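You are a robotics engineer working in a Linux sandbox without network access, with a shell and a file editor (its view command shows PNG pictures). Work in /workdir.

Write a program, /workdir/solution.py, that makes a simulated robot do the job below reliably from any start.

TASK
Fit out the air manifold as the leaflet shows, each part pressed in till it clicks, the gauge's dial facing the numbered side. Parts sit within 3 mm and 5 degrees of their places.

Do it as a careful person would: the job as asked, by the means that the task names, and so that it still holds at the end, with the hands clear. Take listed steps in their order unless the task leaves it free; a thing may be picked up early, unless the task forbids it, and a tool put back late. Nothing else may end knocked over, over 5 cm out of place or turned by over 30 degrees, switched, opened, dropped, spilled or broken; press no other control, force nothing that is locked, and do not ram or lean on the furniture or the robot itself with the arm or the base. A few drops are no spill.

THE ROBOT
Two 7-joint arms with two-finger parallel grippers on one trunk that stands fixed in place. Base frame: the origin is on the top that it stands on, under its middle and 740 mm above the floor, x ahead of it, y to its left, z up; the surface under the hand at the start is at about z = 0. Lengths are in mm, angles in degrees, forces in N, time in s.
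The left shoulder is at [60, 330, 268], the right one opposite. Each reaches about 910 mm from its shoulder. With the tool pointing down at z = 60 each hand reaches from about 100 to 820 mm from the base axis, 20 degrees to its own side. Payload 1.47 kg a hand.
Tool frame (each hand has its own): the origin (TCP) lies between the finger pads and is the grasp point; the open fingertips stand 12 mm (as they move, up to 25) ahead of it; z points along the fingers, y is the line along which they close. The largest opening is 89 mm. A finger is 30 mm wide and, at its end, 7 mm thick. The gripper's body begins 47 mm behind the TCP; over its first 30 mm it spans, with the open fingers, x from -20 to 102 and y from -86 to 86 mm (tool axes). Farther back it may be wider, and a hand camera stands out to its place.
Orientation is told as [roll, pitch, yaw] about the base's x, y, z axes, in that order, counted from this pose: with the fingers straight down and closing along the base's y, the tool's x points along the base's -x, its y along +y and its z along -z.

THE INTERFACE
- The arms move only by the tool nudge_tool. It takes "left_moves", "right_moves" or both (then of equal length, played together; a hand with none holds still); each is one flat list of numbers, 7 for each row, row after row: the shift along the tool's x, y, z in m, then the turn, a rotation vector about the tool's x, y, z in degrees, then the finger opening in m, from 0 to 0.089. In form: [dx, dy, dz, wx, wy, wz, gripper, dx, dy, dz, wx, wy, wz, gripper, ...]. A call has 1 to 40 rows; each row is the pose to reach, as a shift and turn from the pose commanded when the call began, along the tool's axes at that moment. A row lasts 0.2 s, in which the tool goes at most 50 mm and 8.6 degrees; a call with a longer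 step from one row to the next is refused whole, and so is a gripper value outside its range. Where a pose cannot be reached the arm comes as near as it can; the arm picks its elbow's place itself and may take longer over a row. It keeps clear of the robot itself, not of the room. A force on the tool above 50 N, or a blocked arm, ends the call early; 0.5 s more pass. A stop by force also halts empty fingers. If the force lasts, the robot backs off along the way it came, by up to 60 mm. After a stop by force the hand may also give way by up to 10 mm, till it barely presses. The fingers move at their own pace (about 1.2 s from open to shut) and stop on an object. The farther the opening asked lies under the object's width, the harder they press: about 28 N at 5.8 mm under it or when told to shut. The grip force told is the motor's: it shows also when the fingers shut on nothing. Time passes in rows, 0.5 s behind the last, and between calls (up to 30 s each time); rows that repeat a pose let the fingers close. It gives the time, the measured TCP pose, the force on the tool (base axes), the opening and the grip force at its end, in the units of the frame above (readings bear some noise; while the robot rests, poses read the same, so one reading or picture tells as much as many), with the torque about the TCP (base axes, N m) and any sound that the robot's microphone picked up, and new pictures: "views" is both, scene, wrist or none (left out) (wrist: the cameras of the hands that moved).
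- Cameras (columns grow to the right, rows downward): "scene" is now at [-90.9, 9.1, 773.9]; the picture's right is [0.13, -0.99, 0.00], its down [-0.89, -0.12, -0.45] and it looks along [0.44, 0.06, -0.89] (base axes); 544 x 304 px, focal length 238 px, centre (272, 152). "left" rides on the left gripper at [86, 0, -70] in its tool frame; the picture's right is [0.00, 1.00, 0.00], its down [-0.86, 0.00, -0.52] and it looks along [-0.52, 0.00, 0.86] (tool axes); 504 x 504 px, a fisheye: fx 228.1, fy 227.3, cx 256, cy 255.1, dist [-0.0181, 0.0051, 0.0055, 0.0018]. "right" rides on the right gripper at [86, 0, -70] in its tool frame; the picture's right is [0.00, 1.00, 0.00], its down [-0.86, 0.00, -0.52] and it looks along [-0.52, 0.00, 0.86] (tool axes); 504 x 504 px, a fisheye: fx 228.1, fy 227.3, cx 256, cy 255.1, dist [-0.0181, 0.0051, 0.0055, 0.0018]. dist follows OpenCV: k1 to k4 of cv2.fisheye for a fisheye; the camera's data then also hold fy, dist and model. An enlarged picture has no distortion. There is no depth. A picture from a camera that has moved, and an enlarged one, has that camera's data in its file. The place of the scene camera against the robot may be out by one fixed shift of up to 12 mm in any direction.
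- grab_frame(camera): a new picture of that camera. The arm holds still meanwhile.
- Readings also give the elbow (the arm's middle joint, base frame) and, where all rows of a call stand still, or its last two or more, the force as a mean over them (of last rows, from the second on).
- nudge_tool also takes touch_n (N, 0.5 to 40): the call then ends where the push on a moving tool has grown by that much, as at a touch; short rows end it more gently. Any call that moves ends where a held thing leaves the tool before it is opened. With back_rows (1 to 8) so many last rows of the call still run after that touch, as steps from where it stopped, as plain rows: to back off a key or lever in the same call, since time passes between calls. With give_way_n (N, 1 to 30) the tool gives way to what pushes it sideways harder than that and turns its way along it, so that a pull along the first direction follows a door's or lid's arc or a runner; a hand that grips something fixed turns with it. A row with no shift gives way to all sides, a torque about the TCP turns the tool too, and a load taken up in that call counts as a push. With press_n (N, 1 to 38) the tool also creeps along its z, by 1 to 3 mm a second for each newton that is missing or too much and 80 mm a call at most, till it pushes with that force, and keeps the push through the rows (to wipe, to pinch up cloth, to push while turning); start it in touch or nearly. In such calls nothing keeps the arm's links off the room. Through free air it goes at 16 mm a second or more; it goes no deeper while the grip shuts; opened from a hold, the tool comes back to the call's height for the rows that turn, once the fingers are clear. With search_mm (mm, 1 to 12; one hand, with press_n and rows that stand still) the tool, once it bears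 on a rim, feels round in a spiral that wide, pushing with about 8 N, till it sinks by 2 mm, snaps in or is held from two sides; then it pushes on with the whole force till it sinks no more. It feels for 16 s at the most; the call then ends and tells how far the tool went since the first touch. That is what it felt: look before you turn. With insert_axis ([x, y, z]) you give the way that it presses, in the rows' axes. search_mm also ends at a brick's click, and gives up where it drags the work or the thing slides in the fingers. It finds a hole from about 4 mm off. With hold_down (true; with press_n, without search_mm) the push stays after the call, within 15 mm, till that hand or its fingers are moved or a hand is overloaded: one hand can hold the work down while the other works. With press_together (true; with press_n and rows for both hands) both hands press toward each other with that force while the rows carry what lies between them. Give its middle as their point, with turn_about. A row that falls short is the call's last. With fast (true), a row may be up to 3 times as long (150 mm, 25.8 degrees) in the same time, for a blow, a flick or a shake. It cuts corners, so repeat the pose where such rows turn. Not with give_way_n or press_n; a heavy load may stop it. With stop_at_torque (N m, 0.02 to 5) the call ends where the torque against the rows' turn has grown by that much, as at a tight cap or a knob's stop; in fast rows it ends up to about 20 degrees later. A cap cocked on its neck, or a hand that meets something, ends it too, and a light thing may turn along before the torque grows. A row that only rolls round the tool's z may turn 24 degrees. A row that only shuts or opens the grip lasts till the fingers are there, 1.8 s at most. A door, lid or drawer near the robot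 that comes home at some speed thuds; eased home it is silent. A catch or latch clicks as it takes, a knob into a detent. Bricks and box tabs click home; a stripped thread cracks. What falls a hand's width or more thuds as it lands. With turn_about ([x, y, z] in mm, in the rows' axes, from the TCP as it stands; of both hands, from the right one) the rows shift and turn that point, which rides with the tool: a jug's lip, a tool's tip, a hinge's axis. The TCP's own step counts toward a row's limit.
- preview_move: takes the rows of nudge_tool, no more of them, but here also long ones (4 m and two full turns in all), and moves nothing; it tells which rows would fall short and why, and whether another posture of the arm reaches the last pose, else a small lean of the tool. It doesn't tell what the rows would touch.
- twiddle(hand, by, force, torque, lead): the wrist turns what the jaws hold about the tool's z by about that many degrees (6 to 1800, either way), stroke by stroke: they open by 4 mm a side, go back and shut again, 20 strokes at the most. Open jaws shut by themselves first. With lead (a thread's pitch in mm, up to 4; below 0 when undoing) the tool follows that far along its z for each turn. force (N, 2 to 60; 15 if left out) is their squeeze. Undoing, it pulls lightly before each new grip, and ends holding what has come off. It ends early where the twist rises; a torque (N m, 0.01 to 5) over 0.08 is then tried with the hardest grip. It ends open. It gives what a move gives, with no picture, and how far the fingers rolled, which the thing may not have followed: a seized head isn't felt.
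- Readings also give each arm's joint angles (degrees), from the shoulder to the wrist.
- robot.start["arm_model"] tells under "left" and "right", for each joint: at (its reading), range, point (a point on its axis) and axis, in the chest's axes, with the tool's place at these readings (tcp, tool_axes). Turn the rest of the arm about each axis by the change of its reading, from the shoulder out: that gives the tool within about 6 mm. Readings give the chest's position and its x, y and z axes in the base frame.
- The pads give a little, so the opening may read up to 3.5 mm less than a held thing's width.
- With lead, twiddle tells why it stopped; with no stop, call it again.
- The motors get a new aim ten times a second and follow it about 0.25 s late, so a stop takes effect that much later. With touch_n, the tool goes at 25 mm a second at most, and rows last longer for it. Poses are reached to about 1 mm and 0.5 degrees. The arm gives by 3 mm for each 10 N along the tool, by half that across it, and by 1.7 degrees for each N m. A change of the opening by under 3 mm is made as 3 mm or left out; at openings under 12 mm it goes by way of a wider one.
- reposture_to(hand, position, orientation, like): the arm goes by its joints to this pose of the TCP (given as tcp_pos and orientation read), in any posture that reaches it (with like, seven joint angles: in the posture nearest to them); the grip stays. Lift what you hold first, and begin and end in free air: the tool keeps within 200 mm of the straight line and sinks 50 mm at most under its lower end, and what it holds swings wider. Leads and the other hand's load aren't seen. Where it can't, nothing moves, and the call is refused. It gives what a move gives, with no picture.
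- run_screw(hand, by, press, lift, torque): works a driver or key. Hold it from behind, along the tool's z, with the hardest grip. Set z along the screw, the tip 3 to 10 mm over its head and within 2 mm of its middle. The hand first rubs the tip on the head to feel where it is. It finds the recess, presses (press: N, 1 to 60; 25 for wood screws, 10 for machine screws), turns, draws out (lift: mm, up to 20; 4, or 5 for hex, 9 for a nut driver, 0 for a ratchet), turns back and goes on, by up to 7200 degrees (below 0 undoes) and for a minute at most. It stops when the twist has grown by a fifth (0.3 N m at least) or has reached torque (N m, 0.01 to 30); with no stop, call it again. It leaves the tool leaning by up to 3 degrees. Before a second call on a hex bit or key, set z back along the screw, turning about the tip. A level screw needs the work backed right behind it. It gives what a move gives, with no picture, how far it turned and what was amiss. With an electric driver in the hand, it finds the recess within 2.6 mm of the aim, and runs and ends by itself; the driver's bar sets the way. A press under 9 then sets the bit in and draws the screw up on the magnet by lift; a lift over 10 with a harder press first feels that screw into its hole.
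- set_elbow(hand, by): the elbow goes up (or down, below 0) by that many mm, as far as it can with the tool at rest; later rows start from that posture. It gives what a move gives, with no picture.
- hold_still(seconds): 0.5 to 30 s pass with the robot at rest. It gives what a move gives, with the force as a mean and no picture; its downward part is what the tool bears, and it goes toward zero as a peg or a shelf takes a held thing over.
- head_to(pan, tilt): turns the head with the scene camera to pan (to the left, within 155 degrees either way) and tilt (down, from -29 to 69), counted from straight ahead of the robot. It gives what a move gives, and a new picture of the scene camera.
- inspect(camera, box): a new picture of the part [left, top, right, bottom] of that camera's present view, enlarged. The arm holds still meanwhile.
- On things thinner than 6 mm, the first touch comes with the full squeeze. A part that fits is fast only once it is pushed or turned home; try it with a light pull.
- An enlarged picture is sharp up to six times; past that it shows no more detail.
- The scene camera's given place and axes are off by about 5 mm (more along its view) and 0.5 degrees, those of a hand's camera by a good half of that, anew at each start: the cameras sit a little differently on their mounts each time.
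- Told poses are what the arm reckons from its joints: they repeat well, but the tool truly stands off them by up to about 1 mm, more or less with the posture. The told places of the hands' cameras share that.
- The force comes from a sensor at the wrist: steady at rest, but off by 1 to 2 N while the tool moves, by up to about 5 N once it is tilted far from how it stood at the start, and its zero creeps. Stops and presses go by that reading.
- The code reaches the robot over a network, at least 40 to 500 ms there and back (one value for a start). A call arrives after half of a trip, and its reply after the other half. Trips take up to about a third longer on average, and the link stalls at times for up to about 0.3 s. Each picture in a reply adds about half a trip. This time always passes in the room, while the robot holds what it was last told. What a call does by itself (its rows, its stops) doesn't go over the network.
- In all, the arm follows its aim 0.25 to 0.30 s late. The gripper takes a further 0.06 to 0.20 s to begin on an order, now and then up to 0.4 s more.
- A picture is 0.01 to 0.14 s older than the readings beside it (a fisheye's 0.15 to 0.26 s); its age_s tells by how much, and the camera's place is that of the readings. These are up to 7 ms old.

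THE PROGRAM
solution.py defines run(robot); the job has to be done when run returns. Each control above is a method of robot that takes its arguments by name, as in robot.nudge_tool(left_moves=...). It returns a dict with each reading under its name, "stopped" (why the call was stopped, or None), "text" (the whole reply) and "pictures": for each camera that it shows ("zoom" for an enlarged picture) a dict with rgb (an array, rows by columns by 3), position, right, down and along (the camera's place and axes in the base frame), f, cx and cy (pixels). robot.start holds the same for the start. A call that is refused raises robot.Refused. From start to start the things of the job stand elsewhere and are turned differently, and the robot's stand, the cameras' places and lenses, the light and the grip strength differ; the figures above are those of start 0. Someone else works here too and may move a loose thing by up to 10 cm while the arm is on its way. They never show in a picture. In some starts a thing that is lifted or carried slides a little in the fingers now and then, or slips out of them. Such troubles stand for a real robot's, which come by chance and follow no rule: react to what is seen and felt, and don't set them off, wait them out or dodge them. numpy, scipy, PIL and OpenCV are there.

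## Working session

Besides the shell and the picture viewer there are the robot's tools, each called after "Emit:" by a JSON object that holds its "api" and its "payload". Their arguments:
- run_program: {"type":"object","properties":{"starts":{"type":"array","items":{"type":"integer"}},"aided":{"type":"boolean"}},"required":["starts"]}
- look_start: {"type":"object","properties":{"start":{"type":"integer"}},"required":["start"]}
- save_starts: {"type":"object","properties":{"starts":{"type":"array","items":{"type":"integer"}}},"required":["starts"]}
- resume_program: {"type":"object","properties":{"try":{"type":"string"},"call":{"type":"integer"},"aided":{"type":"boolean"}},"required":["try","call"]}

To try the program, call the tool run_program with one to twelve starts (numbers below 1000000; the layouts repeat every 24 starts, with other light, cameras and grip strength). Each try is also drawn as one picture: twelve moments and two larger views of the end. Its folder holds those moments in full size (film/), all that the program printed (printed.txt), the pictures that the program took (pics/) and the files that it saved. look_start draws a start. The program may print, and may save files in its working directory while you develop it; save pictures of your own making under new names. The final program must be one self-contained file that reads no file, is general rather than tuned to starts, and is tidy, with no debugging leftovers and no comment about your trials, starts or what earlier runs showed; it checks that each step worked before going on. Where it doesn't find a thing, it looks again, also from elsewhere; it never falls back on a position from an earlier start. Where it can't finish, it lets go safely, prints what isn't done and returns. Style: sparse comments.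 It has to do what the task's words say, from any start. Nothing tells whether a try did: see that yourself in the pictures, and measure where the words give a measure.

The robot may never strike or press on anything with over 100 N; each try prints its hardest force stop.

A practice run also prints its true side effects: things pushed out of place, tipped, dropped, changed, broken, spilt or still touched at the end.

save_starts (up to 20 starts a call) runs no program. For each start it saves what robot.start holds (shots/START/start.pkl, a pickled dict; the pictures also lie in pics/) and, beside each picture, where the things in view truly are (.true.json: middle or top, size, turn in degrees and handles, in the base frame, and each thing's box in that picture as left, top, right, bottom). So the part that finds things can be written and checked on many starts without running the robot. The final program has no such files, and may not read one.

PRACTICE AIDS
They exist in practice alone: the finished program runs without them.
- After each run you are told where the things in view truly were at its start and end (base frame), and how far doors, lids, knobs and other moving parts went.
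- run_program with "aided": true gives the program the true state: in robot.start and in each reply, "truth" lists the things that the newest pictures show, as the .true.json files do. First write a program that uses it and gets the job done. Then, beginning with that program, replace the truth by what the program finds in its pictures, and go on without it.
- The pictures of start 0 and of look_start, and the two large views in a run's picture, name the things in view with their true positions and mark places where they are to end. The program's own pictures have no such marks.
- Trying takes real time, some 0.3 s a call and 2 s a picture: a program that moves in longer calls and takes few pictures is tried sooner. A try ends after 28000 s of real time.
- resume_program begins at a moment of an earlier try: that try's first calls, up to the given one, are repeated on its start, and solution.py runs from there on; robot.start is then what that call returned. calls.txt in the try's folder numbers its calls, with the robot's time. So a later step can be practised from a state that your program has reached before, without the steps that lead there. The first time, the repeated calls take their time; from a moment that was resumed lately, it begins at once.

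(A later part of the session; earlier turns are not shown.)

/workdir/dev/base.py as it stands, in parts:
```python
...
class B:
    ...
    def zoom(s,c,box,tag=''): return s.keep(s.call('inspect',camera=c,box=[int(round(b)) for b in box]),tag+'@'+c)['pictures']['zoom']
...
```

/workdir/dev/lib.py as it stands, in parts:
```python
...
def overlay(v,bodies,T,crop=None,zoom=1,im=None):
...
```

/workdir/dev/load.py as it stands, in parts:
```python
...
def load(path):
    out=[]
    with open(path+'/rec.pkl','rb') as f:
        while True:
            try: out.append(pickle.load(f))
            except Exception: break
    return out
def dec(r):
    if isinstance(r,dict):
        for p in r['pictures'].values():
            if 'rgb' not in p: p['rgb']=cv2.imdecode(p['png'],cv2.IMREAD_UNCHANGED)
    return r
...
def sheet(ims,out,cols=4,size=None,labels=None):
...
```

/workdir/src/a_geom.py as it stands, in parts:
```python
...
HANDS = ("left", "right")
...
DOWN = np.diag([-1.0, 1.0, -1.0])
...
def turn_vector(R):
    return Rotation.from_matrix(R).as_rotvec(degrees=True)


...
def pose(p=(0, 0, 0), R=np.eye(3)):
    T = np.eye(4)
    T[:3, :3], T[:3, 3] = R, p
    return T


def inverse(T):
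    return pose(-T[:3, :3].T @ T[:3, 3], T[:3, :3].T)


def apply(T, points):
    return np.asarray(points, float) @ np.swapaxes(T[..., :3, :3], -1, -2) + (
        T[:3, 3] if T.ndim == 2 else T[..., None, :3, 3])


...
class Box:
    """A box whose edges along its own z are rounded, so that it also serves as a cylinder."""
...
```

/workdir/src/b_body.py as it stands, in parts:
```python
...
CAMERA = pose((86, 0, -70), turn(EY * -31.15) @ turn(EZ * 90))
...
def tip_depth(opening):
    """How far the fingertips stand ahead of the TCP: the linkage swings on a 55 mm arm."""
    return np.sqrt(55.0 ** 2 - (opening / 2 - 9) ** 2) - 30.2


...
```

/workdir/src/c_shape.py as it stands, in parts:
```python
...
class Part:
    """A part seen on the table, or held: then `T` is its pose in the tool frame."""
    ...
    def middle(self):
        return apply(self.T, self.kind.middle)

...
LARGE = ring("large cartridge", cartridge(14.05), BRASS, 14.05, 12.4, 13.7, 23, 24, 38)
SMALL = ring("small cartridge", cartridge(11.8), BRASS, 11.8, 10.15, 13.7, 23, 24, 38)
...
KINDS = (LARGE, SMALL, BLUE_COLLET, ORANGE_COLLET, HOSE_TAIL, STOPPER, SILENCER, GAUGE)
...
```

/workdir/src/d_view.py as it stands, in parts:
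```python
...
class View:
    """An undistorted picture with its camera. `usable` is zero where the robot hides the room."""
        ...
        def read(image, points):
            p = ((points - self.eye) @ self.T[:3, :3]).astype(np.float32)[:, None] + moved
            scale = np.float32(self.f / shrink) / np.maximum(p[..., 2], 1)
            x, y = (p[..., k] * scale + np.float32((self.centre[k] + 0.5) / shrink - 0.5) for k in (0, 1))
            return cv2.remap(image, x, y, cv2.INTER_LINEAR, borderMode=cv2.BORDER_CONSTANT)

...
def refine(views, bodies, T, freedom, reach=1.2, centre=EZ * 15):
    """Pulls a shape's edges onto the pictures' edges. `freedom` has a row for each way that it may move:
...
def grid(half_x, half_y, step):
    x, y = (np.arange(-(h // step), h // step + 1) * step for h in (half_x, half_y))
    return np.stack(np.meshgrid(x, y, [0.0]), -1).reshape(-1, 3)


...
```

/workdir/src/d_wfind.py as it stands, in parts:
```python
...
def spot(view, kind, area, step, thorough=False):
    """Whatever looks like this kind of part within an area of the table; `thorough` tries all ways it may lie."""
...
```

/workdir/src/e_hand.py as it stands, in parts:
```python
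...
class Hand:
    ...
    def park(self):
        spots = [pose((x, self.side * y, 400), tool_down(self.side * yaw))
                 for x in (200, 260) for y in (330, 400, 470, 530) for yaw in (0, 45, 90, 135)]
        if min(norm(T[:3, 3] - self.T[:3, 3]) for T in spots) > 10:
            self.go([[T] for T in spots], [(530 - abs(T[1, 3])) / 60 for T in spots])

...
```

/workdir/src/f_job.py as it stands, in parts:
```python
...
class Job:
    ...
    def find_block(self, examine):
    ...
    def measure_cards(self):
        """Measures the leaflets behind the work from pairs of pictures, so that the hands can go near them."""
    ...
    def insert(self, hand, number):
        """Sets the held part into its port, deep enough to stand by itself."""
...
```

```bash
cd /workdir && cat src/f_job.py; cat dev/main1.py dev/rec.py dev/load.py dev/lib.py dev/lg.sh
```

```text
# ---------------------------------------------------------------- the job

TRAVEL_HEIGHT = 78.0  # of the lowest point of a hand or of what it carries


def lifted(hand, T, opening=None):
    """The pose from which the hand comes straight down to this one."""
    spheres = carried(T[None], hand.tool_spheres(opening))
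    for rise in range(20, 200, 5):
        if box_gap(spheres + (0, 0, rise, 0), hand.room.boxes())[0] > 18:
            return shifted(T, EZ * rise)
    return shifted(T, EZ * max(20, TRAVEL_HEIGHT - (spheres[0, :, 2] - spheres[0, :, 3]).min()))


def viewpoints(room, point, distance, leans, tilts=(15, 0, 31)):
    """Tool poses, with costs, that put the camera at this distance from a point, above it or leaning aside."""
    poses, costs = [], []
    for lean, towards in [(lean, towards) for lean in leans for towards in range(0, 360, 60 if lean else 360)]:
        aside = turn(heading(towards) * lean)
        eye = point + distance * aside[:, 2]
        if box_gap(chain(10, 25, eye, point + 30 * EZ)[None], room.trunk)[0] > 0:
            for yaw in range(0, 360, 60 if lean else 30):
                for tilt in tilts[:1] if lean else tilts:
                    R = aside @ tool_down(yaw, tilt)
                    poses.append(pose(eye - R @ CAMERA[:3, 3], R))
                    costs.append(lean / 3 + abs(tilt - tilts[0]) / 12)
    return np.array(poses).reshape(-1, 4, 4), np.array(costs)


class Job:
    def __init__(self, robot):
        self.robot, self.room = robot, Room()
        self.hands = [Hand(robot, name, self.room) for name in HANDS]
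        self.hands[0].partner, self.hands[1].partner = self.hands[::-1]
        self.room.trunk = trunk_boxes([hand.arm for hand in self.hands])
        self.busy = None
        self.reaches = {}
        self.rounds = 0

    def use(self, hand):
        hand.partner.park()
        self.busy = hand

    def visit(self, point, poses, costs, hands=None):
        """Brings one of the hands to one of the poses."""
        nearest = sorted(self.hands, key=lambda h: norm((h.arm.shoulder - point)[:2]) - 100 * (h is self.busy))
        for hand in hands or nearest:
            clear = box_gap(carried(poses, hand.tool_spheres()), self.room.boxes()) > 15 if len(poses) else []
            if hand.postures(poses[clear][:, None], costs[clear], alone=True):
                self.use(hand)
                try:
                    hand.go(poses[clear][:, None], costs[clear])
                    return hand
                except Lost:
                    raise
                except Trouble:
                    continue
        raise Trouble("no hand can look at that place")

    # Getting to know the room

    def prepare(self):
        for hand in self.hands:
            hand.park()
        self.find_block(self.calibrate)
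        self.measure_cards()
        self.survey()

    def find_block(self, examine):
        for pan, tilt in ((0, 62), (25, 55), (-25, 55)):
            for hand in self.hands:
                hand.park()
            view = View(self.hands[0].call("head_to", pan=pan, tilt=tilt)["pictures"]["scene"])
            if pan:
                self.hands[0].call("head_to", pan=0, tilt=62)
            for _, rough in block_places(view)[:2]:
                try:
                    return examine(rough)
                except Trouble as trouble:
                    log("find_block:", trouble)  #DEV
                    continue
        raise Trouble("the manifold block is nowhere to be seen")

    def calibrate(self, rough):
        """Each hand turns about its own axis over the block, which shows how its camera sits."""
        sightings, top = [], apply(rough, BLOCK_TOP * EZ)
        for hand in sorted(self.hands, key=lambda h: -norm(h.arm.shoulder - top)):
            ways, costs = [], []
            for lean in (0, 20, 35):
                aside = turn(np.cross(EZ, unit((hand.arm.shoulder - top) * (1, 1, 0))) * lean)
                for first in range(0, 360, 45):
                    ways.append([pose(top + 200 * aside[:, 2], aside @ tool_down(first + yaw)) for yaw in range(0, 181, 30)])
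                    costs.append(lean / 10)
            self.use(hand)
            tints = []
            for T in ways[hand.go(ways, costs)][::3]:
                hand.slide(T)
                view = hand.look(top, 115)
                seen, score = fit_block(view, rough, 12 if sightings else 35)
                log("calib", hand.name, round(score, 2))  #DEV
                if score > 0.45 and (not sightings or seen[:3, 0] @ rough[:3, 0] > 0):
                    sightings.append((hand.name, hand.T, view, seen))
                    rough = flat(seen)
                elif not sightings:
                    raise Trouble("that is not the block")
                tints.append(view.tint)
            hand.tint = np.median(tints, 0)
        corrections, self.room.block, miss = calibrate(sightings)
        log("calib rms", miss, self.room.block[:3, 3], yaw_of(self.room.block[:3, 0]))  #DEV
        for hand in self.hands:
            hand.correction = corrections.get(hand.name, hand.correction)
        self.room.middle = self.room.block[1, 3]

    def measure_cards(self):
        """Measures the leaflets behind the work from pairs of pictures, so that the hands can go near them."""
        points = []
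        for y in self.room.middle + np.array([330, 0, -330]):
            target = np.array([480, y, 0])
            turns = [turn(EY * -20) @ tool_down(yaw, 15) for yaw in (135, 225, 45, -45, 160, 200, 20, -20)]
            poses = np.array([pose(target - R @ (CAMERA[:3, 3] + 490 * SIGHT), R) for R in turns])
            hand = self.visit(target, poses, np.array([0, 0, 0, 0, 4, 4, 4, 4]))
            views = [hand.mask(hand.look(target, 380))]
            hand.slide(hand.aim @ pose((0, 55 * np.sign(-hand.aim[0, 1]), 0)))
            views.append(hand.mask(hand.look(target, 380)))
            points.append(stereo(*views))
        cards = standing_cards(np.vstack(points))
        log("cards", [(b.T[:3, 3].round(), b.half[0].round()) for b in cards])  #DEV
        if cards:
            self.room.cards = cards + [slab(pose((1115, 0, 0)), 500, 2000, 0, 280)]

    def survey(self, wanted=None, near=None):
        """Looks over the table from above, from other places each time, and stops early at a part that is wanted."""
        room, offset = self.room, ((0, 0), (-60, 110), (45, -110))[self.rounds % 3]
        self.rounds += 1
        places = [np.array([x + offset[0], room.middle + y + offset[1], 0.0])
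                  for x, y in ((390, 240), (140, 240), (140, 0), (390, 0), (390, -240), (140, -240))]
        if near is not None:
            places = [near * (1, 1, 0)] + sorted(places, key=lambda p: norm(p - near))
        for place in places:
            try:
                hand = self.visit(place, *viewpoints(room, place, 420, (0, 15), (15,)))
            except Trouble:
                continue
            view = hand.mask(hand.look(place, 185))
            area = room.area(view, place, 210, 2.0)
            found = [part for kind in ([wanted] if wanted else KINDS) if len(area)
                     for part in spot(view, kind, area, 2.0, thorough=bool(wanted))]
            room.loose = distinct(room.loose + found)
            room.note_clutter(view, place, 170)
            if wanted and any(part.score > 0.55 for part in room.loose if part in found):
                break
        log("survey", [(p.kind.name[:5], *p.middle()[:2].round(), round(p.score, 2)) for p in room.loose if p.score > 0.3])  #DEV

    # Picking up

    def inserts(self, hand, number):
        """Whether the hand reaches a port from straight above."""
        port = self.room.port(number, 130)
        key = (hand.name, *np.round(port[:2, 3] / 15))
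        if key not in self.reaches:
            ways = [[pose(port[:3, 3] + z * EZ, axes(-EZ, side * port[:3, 0])) for z in (40, -65)] for side in (1, -1)]
            self.reaches[key] = any(plan.cost < 14 for plan in hand.postures(ways, [0, 0], alone=True))
        return self.reaches[key]

    def grasp_ways(self, hand, part, number, seen):
        useful = {"head": self.inserts(hand, number), "stem": self.inserts(hand.partner, number), "move": False}
        grasps = [g._replace(cost=g.cost + (0 if useful[g.use] else 14), use=g.use if useful[g.use] else "move")
                  for g in free_grasps(part, self.room, seen)]
        grasps = sorted(grasps, key=lambda g: g.cost)
        grasps = grasps[:50] + grasps[50::max(1, len(grasps) // 60)]
        return grasps, [[lifted(hand, g.T, g.opening), g.T] for g in grasps]

    def grasp_cost(self, hand, part, number, seen):
        grasps, ways = self.grasp_ways(hand, part, number, seen)
        plans = hand.postures(ways, [g.cost for g in grasps], alone=True)
        return plans[0].cost if plans else np.inf

    def examine(self, hand, part):
        """Looks straight down on a part; returns the view, and the part as it now lies."""
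        room, place = self.room, part.middle()
        hand = self.visit(place, *viewpoints(room, place, 225, (0, 12, 24)), [hand, hand.partner])
        view = hand.look(place, 58)
        room.loose.remove(part)
        rivals = [kind for kind in (LARGE, SMALL) if part.kind in (LARGE, SMALL)] or [part.kind]
        for half, thorough in ((30, False), (55, True)):
            area = room.area(view, place, half, 1.2)
            found = distinct([p for kind in rivals if len(area) for p in spot(view, kind, area, 1.2, thorough)])
            log("examine", part.kind.name, [(p.kind.name[:5], p.middle(), round(p.coarse, 2), round(p.fine, 2), round(angle(p.T[:3, 2], EZ))) for p in found[:3]])  #DEV
            found = [p for p in found if p.score > 0.3]
            mine = [p for p in found if p.kind is part.kind]
            if mine and (thorough or mine[0].score > 0.4):
                break
        room.loose = distinct([p for p in room.loose if all(norm(p.middle() - f.middle()) > 10 for f in found)] + found)
        if not mine or mine[0] not in room.loose:
            room.note_clutter(view, place, 55)
            raise Trouble(f"the {part.kind.name} is not where it was seen")
        mine[0].spoiled = part.spoiled
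        room.note_clutter(view, place, 55, mine[0])
        return view, mine[0]

    def pick(self, part, number):
        """Picks a part up; returns the hand and what the hold is good for."""
        hand = min(self.hands, key=lambda h: self.grasp_cost(h, part, number, False) - 2 * (h is self.busy))
        above, part = self.examine(hand, part)
        part.T = straightened(part)
        costs = {h: self.grasp_cost(h, part, number, True) - 4 * (h is self.busy) for h in self.hands}
        hand = min(costs, key=costs.get)
        if not np.isfinite(costs[hand]):
            part.score *= 0.8
            raise Trouble(f"no hand can take the {part.kind.name} where it lies")
        views = [above] * (hand is self.busy)
        self.use(hand)
        grasps, ways = self.grasp_ways(hand, part, number, True)
        index = hand.go(ways, [g.cost for g in grasps])
        grasp, before = grasps[index], part.T
        log("grasp", hand.name, grasp.use, round(grasp.cost, 1), grasp.opening, costs[hand].round(1))  #DEV

        view = hand.look(part.middle(), part.kind.length / 2 + 12)
        ray = unit(above.eye - part.middle())
        offsets = np.vstack([grid(2.4, 2.4, 1.2) + z * ray for z in np.arange(-6, 19, 1.2)])
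        tries = [T for _, T in search(view, part.kind.bodies, [part.T], offsets, 1.2, 3)]
        again = fit(views + [view], part.kind, tries + [part.T], (2, 2, 2, 4, 4, 4))
        log("second", again.middle(), again.middle() - part.middle(), round(again.score, 2), round(angle(again.T[:3, 2], EZ), 1))  #DEV
        if refine([view], part.kind.bodies, again.T, np.eye(6) * 0.1, 0.3)[1] < 0.3:
            raise Trouble(f"the {part.kind.name} has moved")
        part.T = straightened(again)
        turned = turn_vector(part.T[:3, :3] @ before[:3, :3].T)
        moved = part.middle() - apply(before, part.kind.middle)
        target = nudged(grasp.T, np.r_[moved, turned if grasp.use == "head" else turned * EZ], apply(before, part.kind.middle))
        tips = apply(target, finger_spheres(grasp.width)[:, :3])[:, 2].min()
        target = shifted(target, EZ * max(0, 2.3 - tips))

        hand.opening = grasp.opening
        part.spoiled.append(target)
        clear = max(8, apply(part.T, part.kind.skin)[:, 2].max() + 8 - tips, 30 - tips)
        hand.slide(shifted(target, EZ * clear))
        short = hand.feel(target, 5)
        log("   down", short, hand.T[:3, 3] - target[:3, 3], hand.force)  #DEV
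        if short > 2.5:
            raise Trouble(f"the fingers met something beside the {part.kind.name}")
        hand.take(part.kind, part.T, grasp.width)
        self.room.loose.remove(part)
        hand.slide(lifted(hand, hand.aim))
        return hand, grasp.use

    def look_in_hand(self, hand):
        """Finds how the part sits between the fingers now."""
        part, kind = hand.load, hand.load.kind
        T = hand.T @ part.T
        view = hand.look(apply(T, kind.middle), kind.length / 2 + 14)
        x, z, grip = hand.T[:3, 0], hand.T[:3, 2], apply(hand.T, EZ * (tip_depth(hand.width) - 6))
        freedom = np.array([np.r_[0.7 * x, 0, 0, 0], np.r_[z, 0, 0, 0], np.r_[0.4 * hand.T[:3, 1], 0, 0, 0],
                            np.r_[0, 0, 0, 2 * hand.T[:3, 1]], np.r_[0, 0, 0, 0.7 * x], np.r_[0, 0, 0, 0.7 * z]])
        centre = apply(inverse(T), grip)
        same, score = refine([view], kind.bodies, T, freedom, centre=centre)
        poses = [nudged(T, np.r_[0, 0, 0, tilt * hand.T[:3, 1]], grip) for tilt in range(-30, 31, 5)]
        offsets = grid(12, 12, 1.2) @ np.array([x, z, EZ])
        others = [refine([view], kind.bodies, P, 3 * freedom, centre=centre)
                  for _, P in search(view, kind.bodies, poses, offsets, 1.2, 4)]
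        slid, better = max(others, key=lambda f: f[1])
        log("in hand", kind.name, *[(apply(inverse(hand.T) @ P, centre) - apply(part.T, centre), turn_vector(hand.T[:3, :3].T @ P[:3, :3] @ part.T[:3, :3].T), round(q, 2)) for P, q in ((same, score), (slid, better))])  #DEV
        part.T = inverse(hand.T) @ (slid if better > score + 0.06 else same)
        return view

    # Changing the hold

    def hand_over(self, giver):
        """The other hand takes the part by its head, along its axis."""
        taker, kind = giver.partner, giver.load.kind
        self.look_in_hand(giver)
        stations = [(np.array([x, y, z], float), turn(EZ * azimuth) @ np.array([0, taker.side * np.cos(a), np.sin(a)]))
                    for x in (280, 360) for y in (-90, 0, 90) for z in (150, 220) for azimuth in (-25, 0, 25)
                    for a in np.radians((0, 25, 50))]
        ways, costs, chosen = [], [], []
        for point, axis in stations:
            R = swing(giver.load.T[:3, 2], axis)
            for roll in range(0, 360, 30):
                T = pose(R=turn(axis * roll) @ R)
< truncated lines 281-286 >
...0]) > 18
        ways, costs = ways[clear], costs[clear]
        best = {}
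        for plan in giver.postures(ways, costs, seeds=3):
            best.setdefault(plan.way, plan.cost)
        for way in list(best)[:40]:
            offers, risks = self.offers(taker, giver, ways[way, 0])
            plans = taker.postures(offers, risks, alone=True, seeds=3)
            if plans:
                chosen.append((best[way] + plans[0].cost, way))
        if not chosen:
            raise Trouble("the hands cannot meet")
        first = [way for _, way in sorted(chosen)[:3]]
        giver.go(ways[first], np.arange(len(first)) * 3)
        taker.grip(kind.width + 14)
        offers, risks = self.offers(taker, giver, giver.T)
        ready, target = offers[taker.go(offers, risks)]
        log("meet", giver.T[:3, 3], giver.T[:3, 2], target[:3, 2], sorted(chosen)[0])  #DEV

        planned = giver.T @ giver.load.T
        self.look_in_hand(giver)
        T = giver.T @ giver.load.T
        view = taker.look(apply(T, kind.middle), kind.length / 2 + 12)
        seen = fit([view], kind, [shifted(T, d * taker.T[:3, 1]) for d in (0, -1.3, 1.3)], (0.8, 0.8, 0.8, 1.5, 1.5, 1.5))
        log("taker sees", inverse(taker.T)[:3, :3] @ (seen.middle() - apply(T, kind.middle)), round(seen.score, 2))  #DEV
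        T = seen.T if seen.score > 0.3 else T
        target = T @ inverse(planned) @ target
        taker.slide(target @ pose((0, 0, kind.hold - kind.length - 6)))
        short = taker.feel(target, 4)
        log("   in", short, taker.T[:3, 3] - target[:3, 3], taker.force)  #DEV
        if short > 2.5:
            raise Trouble("the hands touched before the part was between the fingers")
        taker.take(kind, T, kind.width)
        giver.let_go(6)
        giver.slide(giver.aim @ pose((0, 0, -60)))
        self.use(taker)
        return taker

    def offers(self, taker, giver, T):
        """The taker's ways to the part's head while the giver's tool is at this pose."""
        kind, held = giver.load.kind, T @ giver.load.T
        across = held[:3, 0] if kind is GAUGE else T[:3, 1]
        opening = kind.width + 14
        ways, risks = [], []
        for roll in (0, 180) if kind is GAUGE else (0, 90, 180, 270):
            R = axes(-held[:3, 2], across) @ turn(EZ * roll)
            target = pose(apply(held, EZ * kind.hold) - tip_depth(kind.width) * R[:, 2], R)
            way = np.array([target @ pose((0, 0, kind.hold - kind.length - 30)), target])
            spheres = carried(way, taker.tool_spheres(opening))
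            gap = min(sphere_gap(spheres, carried(T[None], PALM)).min(), box_gap(spheres, self.room.boxes()).min(),
                      sphere_gap(spheres[:, :len(PALM)], carried(T[None], finger_spheres(giver.width + 13))).min())
            if gap > 8:
                ways.append(way)
                risks.append(max(0, 30 - gap) / 3 + 3 * (roll % 180 > 0))
        return ways, risks

    def put_down(self, hand, number=None):
        """Sets the held part on a bare spot, where it can be taken up in the way that its port needs."""
        room, kind = self.room, hand.load.kind
        self.look_in_hand(hand)
        held = hand.T @ hand.load.T
        rests = kind.rests[:-1] + kind.upsets + [pose()]
        rest = max(rests, key=lambda T: T[2, 2] * held[2, 2] + (T[2, 1] * held[2, 1] if kind is GAUGE else 0)
                   + np.sqrt(abs((1 - T[2, 2] ** 2) * (1 - held[2, 2] ** 2))))
        up = held[:3, :3] @ (rest[2, :3] if kind is GAUGE or abs(rest[2, 2]) > 0.99 else
                             unit(held[2, :3] * (1, 1, 0)) * norm(rest[2, :2]) + rest[2, 2] * EZ)
        level = swing(up, EZ) @ held[:3, :3]
        level = pose(apply(rest, kind.middle)[2] * EZ - level @ kind.middle, level)
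        spots = grid(190, 420, 12) + (270, room.middle / 2, 0)
        turns = np.array([pose(R=turn(EZ * yaw)) @ level for yaw in range(0, 360, 30)])
        outline = apply(turns, np.linspace(0, kind.length, 5)[:, None] * EZ)
        space = room.elbow_room(spots[:, None, None] + outline).min(2) - kind.solids[-1][0]
        costs = np.maximum(0, 28 - space) + (norm(spots - (280, 0, 0)) / 40)[:, None] + np.where(space < 10, np.inf, 0)
        for _ in range(12):
            index = costs.min(1).argmin()
            options = np.flatnonzero(costs[index] < min(costs[index].min() + 6, np.inf))
            poses = [shifted(turns[k], spots[index]) for k in options]
            ways = [[lifted(hand, T), T] for T in (P @ inverse(hand.load.T) for P in poses)]
            good = [i for i, way in enumerate(ways) if hand.tool_gap(way[0][None])[0] > 10
                    and box_gap(carried(way[1][None], hand.tool_spheres()), room.things())[0] > 8]
            ways, own = [ways[i] for i in good], costs[index, options[good]]
            costs[norm(spots - spots[index]) < 40] = np.inf
            if not hand.postures(ways, own):
                continue
            load, hand.load = hand.load, None
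            handy = not number or min(self.grasp_cost(h, Part(kind, poses[good[0]]), number, False) for h in self.hands) < 14
            hand.load = load
            if handy:
                way = hand.go(ways, own)
                hand.slide(shifted(ways[way][1], 12 * EZ))
                hand.feel(shifted(ways[way][1], -2 * EZ), 3)
                room.loose.append(Part(kind, hand.T @ hand.load.T))
                hand.let_go()
                hand.slide(lifted(hand, hand.aim))
                return
        raise Trouble(f"there is no bare spot for the {kind.name}")

    # Fitting

    def look_at_port(self, hand, number):
        """Finds the block again from where the hand is; False if it is not where it was."""
        room = self.room
        view = hand.mask(hand.look(room.port(number, BLOCK_TOP + 8)[:3, 3], 52))
        if hand.load:
            view.usable[view.outline(apply(hand.T @ hand.load.T, hand.load.kind.skin))] = 0
        bodies, centre = room.block_bodies(), np.array([PORTS[number - 1], 0, BLOCK_TOP])
        tries = [room.block] + [T for _, T in search(view, bodies, [room.block], grid(6, 6, 1.2), 1.2, 2)]
        T, score = max((refine([view], bodies, T, np.diag([2, 2, 1, 0.2, 0.2, 0.5]), 1.5, centre) for T in tries),
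                       key=lambda f: f[1])
        log("port", number, apply(T, centre) - apply(room.block, centre), round(yaw_of(T[:3, 0]) - yaw_of(room.block[:3, 0]), 2), round(score, 2))  #DEV
        if score > 0.3:
            room.block = shifted(flat(T), (apply(T, centre) - apply(flat(T), centre)) * (1, 1, 0))
        return score > 0.3

    def insertion(self, hand, number, height, yaw):
        """The tool's pose that stands the held part in a port, the fingers turned by `yaw` from across the block."""
        port = self.room.port(number, height)
        if hand.load.kind is GAUGE:
            return port @ inverse(hand.load.T)
        R = swing(hand.load.T[:3, 2], -EZ)
        return port @ pose(R=turn(EZ * yaw) @ DOWN @ R) @ pose(-hand.load.T[:3, 3])

    def insert(self, hand, number):
        """Sets the held part into its port, deep enough to stand by itself."""
        kind = hand.load.kind
        yaws = [0] if kind is GAUGE else [flip + turned for turned in (0, 15, -15, 30, -30) for flip in (0, 180)]
        lows = [self.insertion(hand, number, kind.seat + 3, yaw) for yaw in yaws]
        ways = [[lifted(hand, T), T] for T in lows]
        yaw = yaws[hand.go(ways, [abs((yaw + 90) % 180 - 90) / 8 for yaw in yaws])]
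        self.look_in_hand(hand)
        if angle(hand.load.T[:3, 2], -EZ) > 20 or abs(hand.load.middle()[0]) > 12:
            raise Trouble(f"the {kind.name} has slid too far in the fingers")
        if not self.look_at_port(hand, number):
            raise Moved("the block is not where it was")
        for aside in ((0, 0), (1.3, 0), (-1.3, 0), (0, 1.2), (0, -1.2), (2.6, 0), (-2.6, 0)):
            target = self.insertion(hand, number, kind.mouth, yaw) @ pose((*aside, 0))
            hand.settle(shifted(target, 3 * EZ))
            depth = min(kind.mouth - kind.seat - 3, 14)
            short = hand.feel(shifted(hand.aim, -(3 + depth) * EZ), 4)
            log("   insert", aside, "depth", round(target[2, 3] - hand.T[2, 3], 1), hand.force)  #DEV
            if short > 1:
                hand.press(9)
                hand.press(1.5, 2)
            if target[2, 3] - hand.T[2, 3] > min(depth - 1.5, 6):
                foot = apply(hand.T, hand.load.T[:3, 3])[2]
                hand.let_go(3)
                return foot
            hand.slide(shifted(hand.aim, 4 * EZ))
        raise Trouble(f"the {kind.name} does not go into port {number}")

    def press_home(self, hand, kind, number, foot):
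        """Presses a part that stands in its port with the shut fingertips, till it clicks."""
        port = self.room.port(number, kind.seat + kind.length)
        R = axes(-EZ, hand.T[:3, 0])
        home = pose(port[:3, 3] + EZ * tip_depth(0), R)
        hand.slide(shifted(hand.aim, EZ * (kind.length - kind.hold + 8)))
        hand.grip(0)
        hand.slide(shifted(home, EZ * (foot - kind.seat + 5)))
        hand.feel(shifted(home, -2 * EZ), 4)
        log("   top", hand.T[:3, 3] - home[:3, 3], hand.force, hand.clicked)  #DEV
        for force in (34, 38):
            hand.press(force, 6)
            hand.press(2, 3)
            if hand.clicked:
                break
        proud = hand.T[2, 3] - home[2, 3]
        log("HOME", kind.name, number, hand.clicked, round(proud, 1), hand.T[:2, 3] - home[:2, 3])  #DEV
        hand.slide(shifted(hand.aim, 10 * EZ))
        return hand.clicked and abs(proud) < 2.5

    def candidate(self, kind):
        for _ in range(4):
            parts = [part for part in self.room.loose if part.kind is kind and part.score > 0.22]
            if parts:
                return max(parts, key=lambda part: part.score)
            self.survey(kind)
        raise Trouble(f"no {kind.name} is to be found")

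    def fit(self, kind, number):
        for _ in range(4):
            hand, use = self.pick(self.candidate(kind), number)
            if use == "move":
                self.put_down(hand, number)
                continue
            if use == "stem":
                hand = self.hand_over(hand)
            hand.clicked = False
            foot = self.insert(hand, number)
            done = self.press_home(hand, kind, number, foot)
            self.room.fitted.append((kind, number))
            hand.slide(lifted(hand, hand.aim))
            return done


class Moved(Trouble):
    pass


def straightened(part):
    """The pose of a part, set exactly upright if it stands nearly so."""
    axis = part.T[:3, 2] * np.sign(part.T[2, 2])
    if angle(axis, EZ) > 4:
        return part.T
    top = apply(part.T, EZ * part.kind.length * (part.T[2, 2] > 0) * 0.8)
    return nudged(part.T, np.r_[0, 0, 0, turn_vector(swing(axis, EZ))], top)

def run(robot):
    rec=Rec(robot); job=Job(rec); t=time.time()
    try:
        job.prepare(); log('prepared',round(time.time()-t),rec.last['time'],rec.n)
        for kind,n in [STEPS[i] for i in ORDER]:
            log('==',kind.name,n,round(time.time()-t),rec.last['time'],rec.n); job.fit(kind,n)
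    except Exception: log(traceback.format_exc())
    log('end',round(time.time()-t),rec.last['time'],rec.n)


import pickle, time, traceback
np.set_printoptions(precision=1, suppress=True, linewidth=200)
LOG = open("log.txt", "w")
def log(*a): print(*a, file=LOG, flush=True)
class Rec:
    def __init__(s, robot):
        s.r = robot; s.start = robot.start; s.Refused = robot.Refused; s.calls = []; s.tag = ""; s.f = open("rec.pkl", "wb"); s.n = 0
        pickle.dump(("start", {}, s.strip(robot.start), ""), s.f); s.last = dict(robot.start)
    def strip(s, r):
        r = dict(r); r["pictures"] = {c: {**{k: v for k, v in p.items() if k != "rgb"}, "png": cv2.imencode(".png", p["rgb"], [cv2.IMWRITE_PNG_COMPRESSION, 1])[1]} for c, p in r.get("pictures", {}).items()}
        return r
    def __getattr__(s, n):
        def f(**k):
            s.n += 1
            try: r = getattr(s.r, n)(**k)
            except s.r.Refused as e:
                log("REFUSED", s.n, n, str(e)[:200]); pickle.dump((n, k, str(e), s.tag), s.f); s.f.flush(); raise
            pickle.dump((n, k, s.strip(r), s.tag), s.f); s.f.flush(); s.last.update(r)
            if n == "reposture_to":
                d = np.array(r[k["hand"] + "_joint angles"]) - k["like"]
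                if np.abs(d).max() > 10: log("posture off", s.n, d, np.array(k["like"]))
            if r.get("stopped") and "touch" not in r["stopped"]: log("STOP", s.n, n, r["stopped"][:150])
            if "out of reach" in r["text"] or "fall short" in r["text"]: log("SHORT", s.n, n, [l[:200] for l in r["text"].split("\n") if "reach" in l or "short" in l])
            return r
        return f
import pickle, cv2, numpy as np, glob, sys
import os
if os.path.exists('/tmp/a.png'): os.remove('/tmp/a.png')
np.set_printoptions(precision=2,suppress=True,linewidth=200)
def load(path):
    out=[]
    with open(path+'/rec.pkl','rb') as f:
        while True:
            try: out.append(pickle.load(f))
            except Exception: break
    return out
def dec(r):
    if isinstance(r,dict):
        for p in r['pictures'].values():
            if 'rgb' not in p: p['rgb']=cv2.imdecode(p['png'],cv2.IMREAD_UNCHANGED)
    return r
def src(g,extra=()):
    for f in sorted(glob.glob('/workdir/src/*.py'))+list(extra):
        exec(compile(open(f).read(),f,'exec'),g)
def sheet(ims,out,cols=4,size=None,labels=None):
    if size: ims=[cv2.resize(i,(int(i.shape[1]*size),int(i.shape[0]*size)),interpolation=cv2.INTER_AREA if size<1 else cv2.INTER_LINEAR) for i in ims]
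    h=max(i.shape[0] for i in ims); w=max(i.shape[1] for i in ims); rows=(len(ims)+cols-1)//cols
    M=np.zeros((rows*h,cols*w,3),np.uint8)
    for k,i in enumerate(ims):
        if i.ndim==2: i=np.dstack([i]*3)
        i=np.ascontiguousarray(i.astype(np.uint8))
        if labels: i=i.copy(); cv2.putText(i,str(labels[k]),(3,12),0,0.42,(255,255,0),1)
        M[k//cols*h:k//cols*h+i.shape[0],k%cols*w:k%cols*w+i.shape[1]]=i
    cv2.imwrite(out,M[...,::-1])
import sys; sys.path.insert(0,'/workdir/dev')
from load import *
src(globals())
def overlay(v,bodies,T,crop=None,zoom=1,im=None):
    f=features(bodies,T,v.eye); im=v.rgb if im is None else im
    c=v.project(f.edges.mean(0)); o=np.zeros(2)
    if crop:
        o=np.round(c-crop); im=cv2.getRectSubPix(v.rgb,(2*crop,2*crop),tuple(o+crop-0.5))
    im=cv2.resize(im,None,fx=zoom,fy=zoom,interpolation=cv2.INTER_CUBIC)
    for u,s in zip(v.project(f.edges),v.sees(f.edges)):
        cv2.circle(im,tuple(np.round(((u-o+0.5)*zoom-0.5)*8).astype(int)),8,(0,255,0) if s else (255,0,255),-1,cv2.LINE_AA,3)
    return im
#!/bin/bash
# usage: lg.sh run [width]
sed -e 's/array(//g; s/np.float64(//g; s/np.float32(//g; s/  */ /g; s/\[ /[/g; s/)//g; s/\. / /g; s/\.\]/]/g' /workdir/runs/$1/log.txt | cut -c1-${2:-220}
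```

```bash
cd /workdir && sed -n 272,292p src/f_job.py; dev/lg.sh 017_start8; echo; dev/lg.sh 017_start0; ls runs/017_start8 runs/017_start8/pics | head -80
```

```text
        self.look_in_hand(giver)
        stations = [(np.array([x, y, z], float), turn(EZ * azimuth) @ np.array([0, taker.side * np.cos(a), np.sin(a)]))
                    for x in (280, 360) for y in (-90, 0, 90) for z in (150, 220) for azimuth in (-25, 0, 25)
                    for a in np.radians((0, 25, 50))]
        ways, costs, chosen = [], [], []
        for point, axis in stations:
            R = swing(giver.load.T[:3, 2], axis)
            for roll in range(0, 360, 30):
                T = pose(R=turn(axis * roll) @ R)
                T = shifted(T, point - apply(T, giver.load.middle()))
                if T[2, 2] < 0.1 and T[0, 2] > -0.45 and T[1, 2] * giver.side < 0.2:
                    ways.append([T])
                    costs.append((point[2] - 150) / 40 + 2 * T[2, 2])
        ways, costs = np.array(ways), np.array(costs)
        clear = giver.tool_gap(ways[:, 0]) > 18
        ways, costs = ways[clear], costs[clear]
        best = {}
        for plan in giver.postures(ways, costs, seeds=3):
            best.setdefault(plan.way, plan.cost)
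        for way in list(best)[:40]:
            offers, risks = self.offers(taker, giver, ways[way, 0])
calib right 0.71
calib right 0.8
calib right 0.85
SHORT 17 preview_move ['left hand would fall short: row 6 (row 6: joint 1, 2, 7 at its end (1 is at the shoulder; short by 1.0 mm and 25.0 degrees; another posture of the arm reaches the last pose']
calib left 0.6
calib left 0.56
calib left 0.74
calib rms 0.2660486393373246 [316.5 77.9 0 ] -91.0032563792856
cards [([599., -495., 85], 178.0, ([611., 94., 87], 218.0, ([668., 645., 90], 173.0]
survey [('blue ', 154.0, 185.0, 0.71, ('blue ', 426.0, -50.0, 0.7, ('blue ', 125.0, -71.0, 0.69, ('large', 416.0, 25.0, 0.69, ('gauge', 168.0, -103.0, 0.68, ('small', 439.0, 286.0, 0.67, ('orang', 435.0, -150.0, 0.65, ('
prepared 166 155.6 52
== large cartridge 1 166 155.6 52
examine large cartridge [('large', [414.2, 26.9, 10 ], 0.76, 0.7, 0]
grasp right head 0.5 38.1 -3.0
second [414.3 27 10.9] [0 0 0.9] 0.7 0.4
 down 0.004012189113536229 [0.1 0.3 0 ] [-0.1 0.2 -0.3]
 take large cartridge 28.1 27.9 [-0.2 0.1 -0.3]
in hand large cartridge ([0.2, 0.9, 0.9], [0.6, -1.7, 0 ], 0.4 ([2.9, 0.3, 0.4], [-3.3, -8 , -0.2], 0.42
port 1 [0.7 0.1 0.1] -0.07 0.78
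 settle [-0.2 0.9 0.6]
 settle [-0.1 -0.6 -0.5]
 settle [-0.1 -0.6 -0.5]
STOP 72 nudge_tool stopped in row 3 (right hand: the force on the tool changed by as much as was asked; the commanded pose now lies on the row's line, as far along as t
 insert (0, 0 depth 2.2 [-0.1 0 -0.9]
 press 9 [316.8 156 72.4] [1.6 3.3 0 ] False
 press 1.5 [316.7 156.3 69.8] [1.1 1.8 -1.2] False
STOP 79 nudge_tool stopped in row 5 (right hand: the force on the tool changed by as much as was asked; the commanded pose now lies on the row's line, as far along as t
 top [0.2 0.1 1.6] [-0.1 0.1 1 ] False
 press 34 [318.6 158.2 71.5] [-0.8 -2 30.2] True
 press 2 [316.7 154.2 71.6] [0.4 1 5.4] True
HOME large cartridge 1 True 0.5 [-1.8 -3.7]
Traceback (most recent call last:
 File "solution.py", line 1799, in run
 log('==',kind.name,n,round(time.time(-t,rec.last['time'],rec.n; job.fit(kind,n
 ~~~~~~~^^^^^^^^
 File "solution.py", line 1749, in fit
 done = self.press_home(hand, kind, number, foot
 File "solution.py", line 1728, in press_home
 hand.slide(shifted(hand.aim, 10 * EZ
 ~~~~~~~~~~^^^^^^^^^^^^^^^^^^^^^^^^^^^^
 File "solution.py", line 1200, in slide
 raise Trouble(f"the {self.name} hand was held up"
<run_path>.Trouble: the right hand was held up

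end 230 215.2 82

calib right 0.75
calib right 0.83
calib right 0.84
calib left 0.65
calib left 0.65
calib left 0.75
calib rms 0.4303564923161713 [325.7 75.1 0 ] -90.13484182714309
cards [([599., -491., 85], 172.0, ([618., 48., 86], 216.0, ([655., 636., 85], 167.0]
survey [('blue ', 249.0, -248.0, 0.77, ('small', 431.0, 101.0, 0.73, ('blue ', 395.0, -37.0, 0.72, ('blue ', 103.0, -56.0, 0.68, ('large', 540.0, 313.0, 0.68, ('gauge', 382.0, -221.0, 0.66, ('small', 186.0, 289.0, 0.63, 
prepared 174 166.6 52
== large cartridge 1 174 166.6 52
examine large cartridge [('small', [541.4, 312.7, 11.2], 0.53, 0.34, 1]
Traceback (most recent call last:
 File "solution.py", line 1799, in run
 log('==',kind.name,n,round(time.time(-t,rec.last['time'],rec.n; job.fit(kind,n
 ~~~~~~~^^^^^^^^
 File "solution.py", line 1741, in fit
 hand, use = self.pick(self.candidate(kind, number
 ~~~~~~~~~^^^^^^^^^^^^^^^^^^^^^^^^^^^^^^
 File "solution.py", line 1481, in pick
 above, part = self.examine(hand, part
 ~~~~~~~~~~~~^^^^^^^^^^^^
 File "solution.py", line 1464, in examine
 found = distinct([p for kind in rivals if len(area for p in spot(view, kind, area, 1.2, thorough]
 ~~~~^^^^^^^^^^^^^^^^^^^^^^^^^^^^^^^^^
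 File "solution.py", line 722, in spot
 levels = [0.0] + [BOARD] * (thorough and high < 20
 ~~~~~~~~^~~~~~~~~~~~~~~~~~~~~~~~~~
TypeError: can't multiply sequence by non-int of type 'numpy.bool'

end 182 179.9 55
runs/017_start8:
calls.txt
film
film.png
log.txt
pics
printed.txt
rec.pkl
solution.py

runs/017_start8/pics:
000_left.json
000_left.png
000_right.json
000_right.png
000_scene.json
000_scene.png
005_scene.json
005_scene.png
011_zoom.json
011_zoom.png
014_zoom.json
014_zoom.png
016_zoom.json
016_zoom.png
027_zoom.json
027_zoom.png
030_zoom.json
030_zoom.png
032_zoom.json
032_zoom.png
035_zoom.json
035_zoom.png
037_zoom.json
037_zoom.png
040_zoom.json
040_zoom.png
042_zoom.json
042_zoom.png
046_zoom.json
046_zoom.png
048_zoom.json
048_zoom.png
052_zoom.json
052_zoom.png
056_zoom.json
056_zoom.png
059_zoom.json
059_zoom.png
062_zoom.json
062_zoom.png
066_zoom.json
066_zoom.png
069_zoom.json
069_zoom.png
073_zoom.json
073_zoom.png
077_zoom.json
077_zoom.png
086_zoom.json
086_zoom.png
087_zoom.json
087_zoom.png
```

View /workdir/start0/pics/000_scene.png

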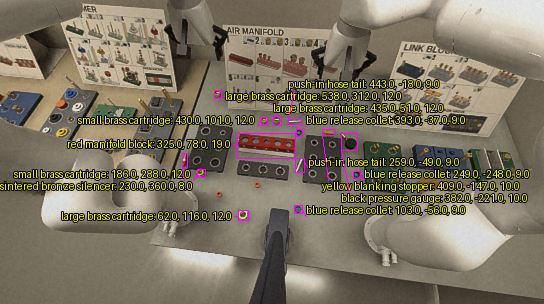

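```bash
cd /workdir && ls runs/017_start0/pics | tail -4; cat > /tmp/t.py <<'E'
import sys; sys.path.insert(0,'/workdir/dev')
from load import *
a=sorted(glob.glob('runs/017_start0/pics/*zoom.png'))[-1:]+sorted(glob.glob('runs/017_start8/pics/*zoom.png'))[-4:]
ims=[cv2.imread(f)[...,::-1] for f in a]
print([i.shape for i in ims])
sheet(ims,'/tmp/a.png',3,size=0.75,labels=a)
E
python3 /tmp/t.py; cat runs/017_start8/calls.txt | tail -32
```

```text
069_zoom.json
069_zoom.png
073_zoom.json
073_zoom.png
[(504, 504, 3), (504, 504, 3), (504, 504, 3), (504, 504, 3), (504, 504, 3)]
51 155.6 s reposture_to
52 155.9 s inspect
53 167.0 s reposture_to
54 168.8 s reposture_to
55 169.2 s inspect
56 175.7 s reposture_to
57 176.1 s preview_move
58 176.5 s inspect
59 179.1 s nudge_tool
60 181.2 s nudge_tool
61 183.2 s nudge_tool
62 185.1 s nudge_tool
63 187.2 s reposture_to
64 189.2 s reposture_to
65 189.6 s preview_move
66 190.0 s inspect
67 190.8 s inspect
68 192.6 s nudge_tool
69 194.0 s nudge_tool
70 195.3 s nudge_tool
71 196.7 s nudge_tool
72 198.2 s nudge_tool
73 200.0 s nudge_tool
74 201.3 s nudge_tool
75 203.1 s nudge_tool
76 204.4 s nudge_tool
77 206.8 s nudge_tool
78 208.2 s nudge_tool
79 210.1 s nudge_tool
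80 212.3 s nudge_tool
81 213.8 s nudge_tool
82 215.2 s nudge_tool
```

View /tmp/a.png

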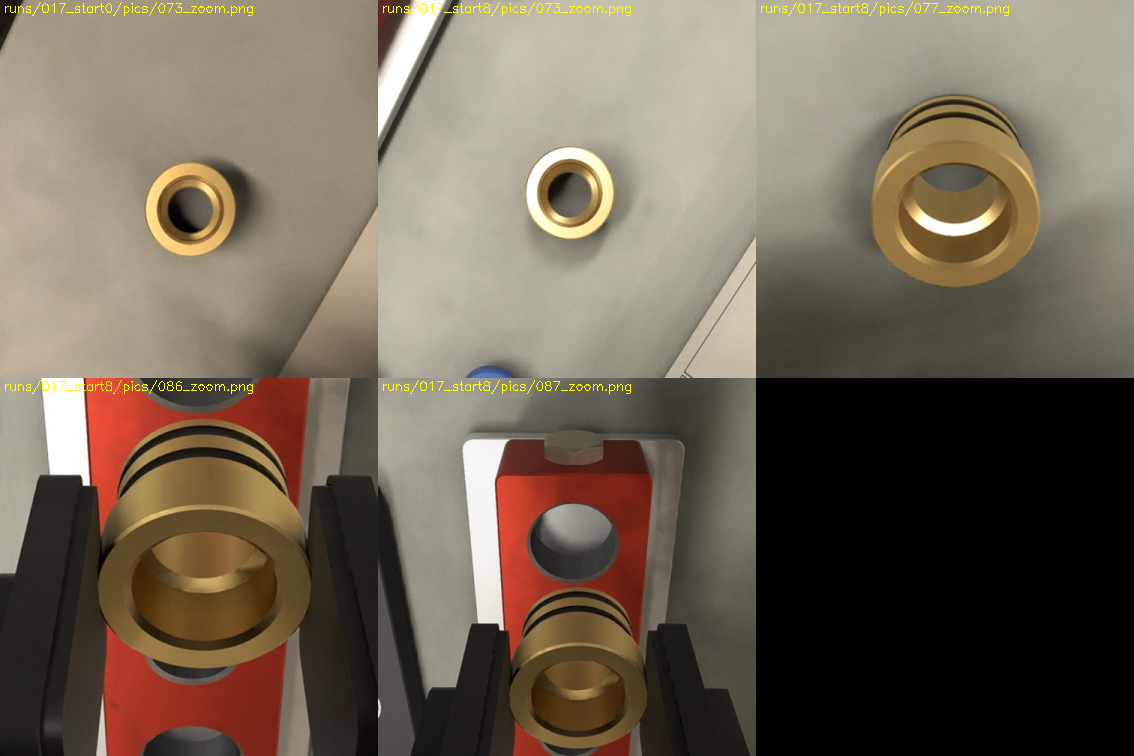

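```bash
cd /workdir && cat > dev/rec.py <<'E'


import pickle, time, traceback
np.set_printoptions(precision=1, suppress=True, linewidth=200)
LOG = open("log.txt", "w")
def log(*a): print(*a, file=LOG, flush=True)
def snap(job):
    r = job.room; P = lambda p: p and (p.kind.name, p.T, p.score)
    return dict(block=r.block, middle=r.middle, fitted=[(k.name, n) for k, n in r.fitted], loose=[P(p) for p in r.loose],
                cards=[(b.T, b.half) for b in r.cards], clutter=cv2.imencode(".png", r.clutter.astype("u1"))[1],
                hands={h.name: dict(correction=h.correction, tint=h.tint, T=h.T, q=h.q, width=h.width, aim=h.aim, opening=h.opening, load=P(h.load)) for h in job.hands})
class Rec:
    def __init__(s, robot):
        s.r = robot; s.start = robot.start; s.Refused = robot.Refused; s.calls = []; s.job = None; s.f = open("rec.pkl", "wb"); s.n = 0
        pickle.dump(("start", {}, s.strip(robot.start), ""), s.f); s.last = dict(robot.start)
    def strip(s, r):
        r = dict(r); r["pictures"] = {c: {**{k: v for k, v in p.items() if k != "rgb"}, "png": cv2.imencode(".png", p["rgb"], [cv2.IMWRITE_PNG_COMPRESSION, 1])[1]} for c, p in r.get("pictures", {}).items()}
        return r
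    def __getattr__(s, n):
        def f(**k):
            s.n += 1
            tag = snap(s.job) if s.job and n == "inspect" else ""
            try: r = getattr(s.r, n)(**k)
            except s.r.Refused as e:
                log("REFUSED", s.n, n, str(e)[:200]); pickle.dump((n, k, str(e), tag), s.f); s.f.flush(); raise
            pickle.dump((n, k, s.strip(r), tag), s.f); s.f.flush(); s.last.update(r)
            if n == "reposture_to":
                d = np.array(r[k["hand"] + "_joint angles"]) - k["like"]
                if np.abs(d).max() > 10: log("posture off", s.n, d, np.array(k["like"]))
            if r.get("stopped") and "as was asked" not in r["stopped"]: log("STOP", s.n, n, r["stopped"][:150])
            if "out of reach" in r["text"] or "fall short" in r["text"]: log("SHORT", s.n, n, [l[:100] for l in r["text"].split("\n") if "reach" in l or "short" in l])
            for l in r["text"].split("\n"):
                if l.startswith("heard") and "snap" not in l: log("SOUND", s.n, l[:100])
            return r
        return f
E
cat >> dev/lib.py <<'E'
def log(*a): print(*a)
KN={k.name:k for k in KINDS}
class Fake:
    class Refused(Exception): pass
    def __init__(s,rec,i=0): s.rec=rec; s.i=i; s.start=dec(rec[0][2])
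    def __getattr__(s,n):
        def f(**k):
            s.i+=1
            if s.i>=len(s.rec) or s.rec[s.i][0]!=n: raise StopIteration(f'{s.i} wanted {n}')
            r=s.rec[s.i][2]
            if isinstance(r,str): raise s.Refused(r)
            return dec(r)
        return f
_jobs={}
def restore(rec,i):
    """The job as it stood before inspect call i."""
    if id(rec) not in _jobs: _jobs[id(rec)]=Job(Fake(rec))
    job=_jobs[id(rec)]; job.robot.i=i-1; s=rec[i][3]; r=job.room
    P=lambda p: p and Part(KN[p[0]],p[1],p[2])
    r.block,r.middle=s['block'],s['middle']; r.fitted=[(KN[k],n) for k,n in s['fitted']]; r.loose=[P(p) for p in s['loose']]
    r.cards=[Box(*c) for c in s['cards']]; r.clutter=cv2.imdecode(s['clutter'],-1)>0
    for h in job.hands:
        h.__dict__.update(s['hands'][h.name]); h.load=P(h.load)
    hand=job.hands[HANDS.index(rec[i][1]['camera'])]
    return job,hand,View(dec(rec[i][2])['pictures']['zoom'],hand.T@hand.correction@inverse(hand.T),hand.tint)
E
cat > /tmp/t.py <<'E'
exec(open('/workdir/dev/lib.py').read())
import time
def toolT(r,h): return pose(r[h+'_tcp_pos'],Rotation.from_euler('xyz',r[h+'_orientation'],degrees=True).as_matrix()@DOWN)
for run in ('017_start0','017_start8'):
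    rec=load('runs/'+run); job=Job(Fake(rec))
    for h in job.hands: h.park()
    job.find_block(job.calibrate); job.measure_cards()
    pickle.dump(([(h.correction,h.tint) for h in job.hands],job.room.block,[(b.T,b.half) for b in job.room.cards]),open('/tmp/'+run+'.pkl','wb'))
    print([(turn_vector(h.correction[:3,:3]),apply(h.correction,CAMERA[:3,3])-CAMERA[:3,3],h.tint) for h in job.hands])
E
time python3 /tmp/t.py
```

```text
calib right 0.75
calib right 0.83
calib right 0.84
calib left 0.65
calib left 0.65
calib left 0.75
calib rms 0.4303564923161713 [325.73  75.08   0.  ] -90.13484182714309
cards [(array([ 599., -491.,   85.]), np.float64(172.0)), (array([618.,  48.,  86.]), np.float64(216.0)), (array([655., 636.,  85.]), np.float64(167.0))]
[(array([-0.12,  0.02, -0.18]), array([-3.07, -1.12,  6.  ]), array([0.06, 0.13], dtype=float32)), (array([-0.16,  0.32,  0.1 ]), array([-3.45, -0.4 , -0.52]), array([0.11, 0.17], dtype=float32))]
calib right 0.71
calib right 0.8
calib right 0.85
calib left 0.6
calib left 0.56
calib left 0.74
calib rms 0.2660486393373246 [316.48  77.9    0.  ] -91.0032563792856
cards [(array([ 599., -495.,   85.]), np.float64(178.0)), (array([611.,  94.,  87.]), np.float64(218.0)), (array([668., 645.,  90.]), np.float64(173.0))]
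[(array([-0.01, -0.18,  0.08]), array([-3.67, -3.26,  5.76]), array([-0.05,  0.07], dtype=float32)), (array([ 0.42, -0.02, -0.01]), array([-2.89, -0.49,  1.55]), array([0.02, 0.09], dtype=float32))]
real	0m5.101s
user	0m5.122s
sys	0m0.164s
```

```bash
cd /workdir && cat > /tmp/t.py <<'E'
exec(open('/workdir/dev/lib.py').read())
def toolT(r,h): return pose(r[h+'_tcp_pos'],Rotation.from_euler('xyz',r[h+'_orientation'],degrees=True).as_matrix()@DOWN)
def view(run,i):
    rec=load('runs/'+run); cal=pickle.load(open('/tmp/'+run+'.pkl','rb'))[0]
    h=rec[i][1]['camera']; j=i
    while isinstance(rec[j][2],str) or h+'_tcp_pos' not in rec[j][2]: j-=1
    T=toolT(rec[j][2],h); c,t=cal[HANDS.index(h)]
    return View(dec(rec[i][2])['pictures']['zoom'],T@c@inverse(T),t),T,h
ims=[]
v,T,h=view('017_start0',55); print(h,v.f,v.eye)
for k in (LARGE,SMALL):
    ps=spot(v,k,grid(30,30,1.2)+(540,313,0),1.2); print([(p.middle(),p.coarse,p.fine) for p in ps])
    P,s=refine([v],k.bodies,pose((541,313,0)),np.diag((3,3,1,3,3,6)),centre=k.middle); print(P[:3,3],s)
    ims.append(overlay(v,k.bodies,P,100,2.5))
v,T,h=view('017_start8',66); print(h,v.f,v.eye)
P=T@pose((0,0,tip_depth(28)+14.2),DOWN)
ims.append(overlay(v,LARGE.bodies,P))
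P2,s=refine([v],LARGE.bodies,P,np.diag([2,2,2,2,2,2]),centre=LARGE.middle); print(s,(inverse(T)@P2),(inverse(T)@P)[:3,3])
ims.append(overlay(v,LARGE.bodies,P2))
sheet(ims,'/tmp/a.png',2)
E
time python3 /tmp/t.py
```

```text
left 857.9 [538.24 314.08 229.  ]
[(array([540.11, 309.23,  11.38]), 0.5301570296287537, 0.26377172284576966)]
[541.84 313.06   0.31] 0.26863765970871795
[(array([539.83, 309.8 ,  10.99]), 0.5392495393753052, 0.30264919992581185)]
[541.46 312.58  -0.87] 0.3383609206958482
right 1207.2 [319.26 240.33 189.54]
0.38131171670058034 [[-1.   -0.    0.04 -0.43]
 [ 0.    1.    0.03  0.35]
 [-0.04  0.03 -1.   39.53]
 [ 0.    0.    0.    1.  ]] [ 0.   -0.   38.77]
real	0m0.656s
user	0m0.774s
sys	0m0.044s
```

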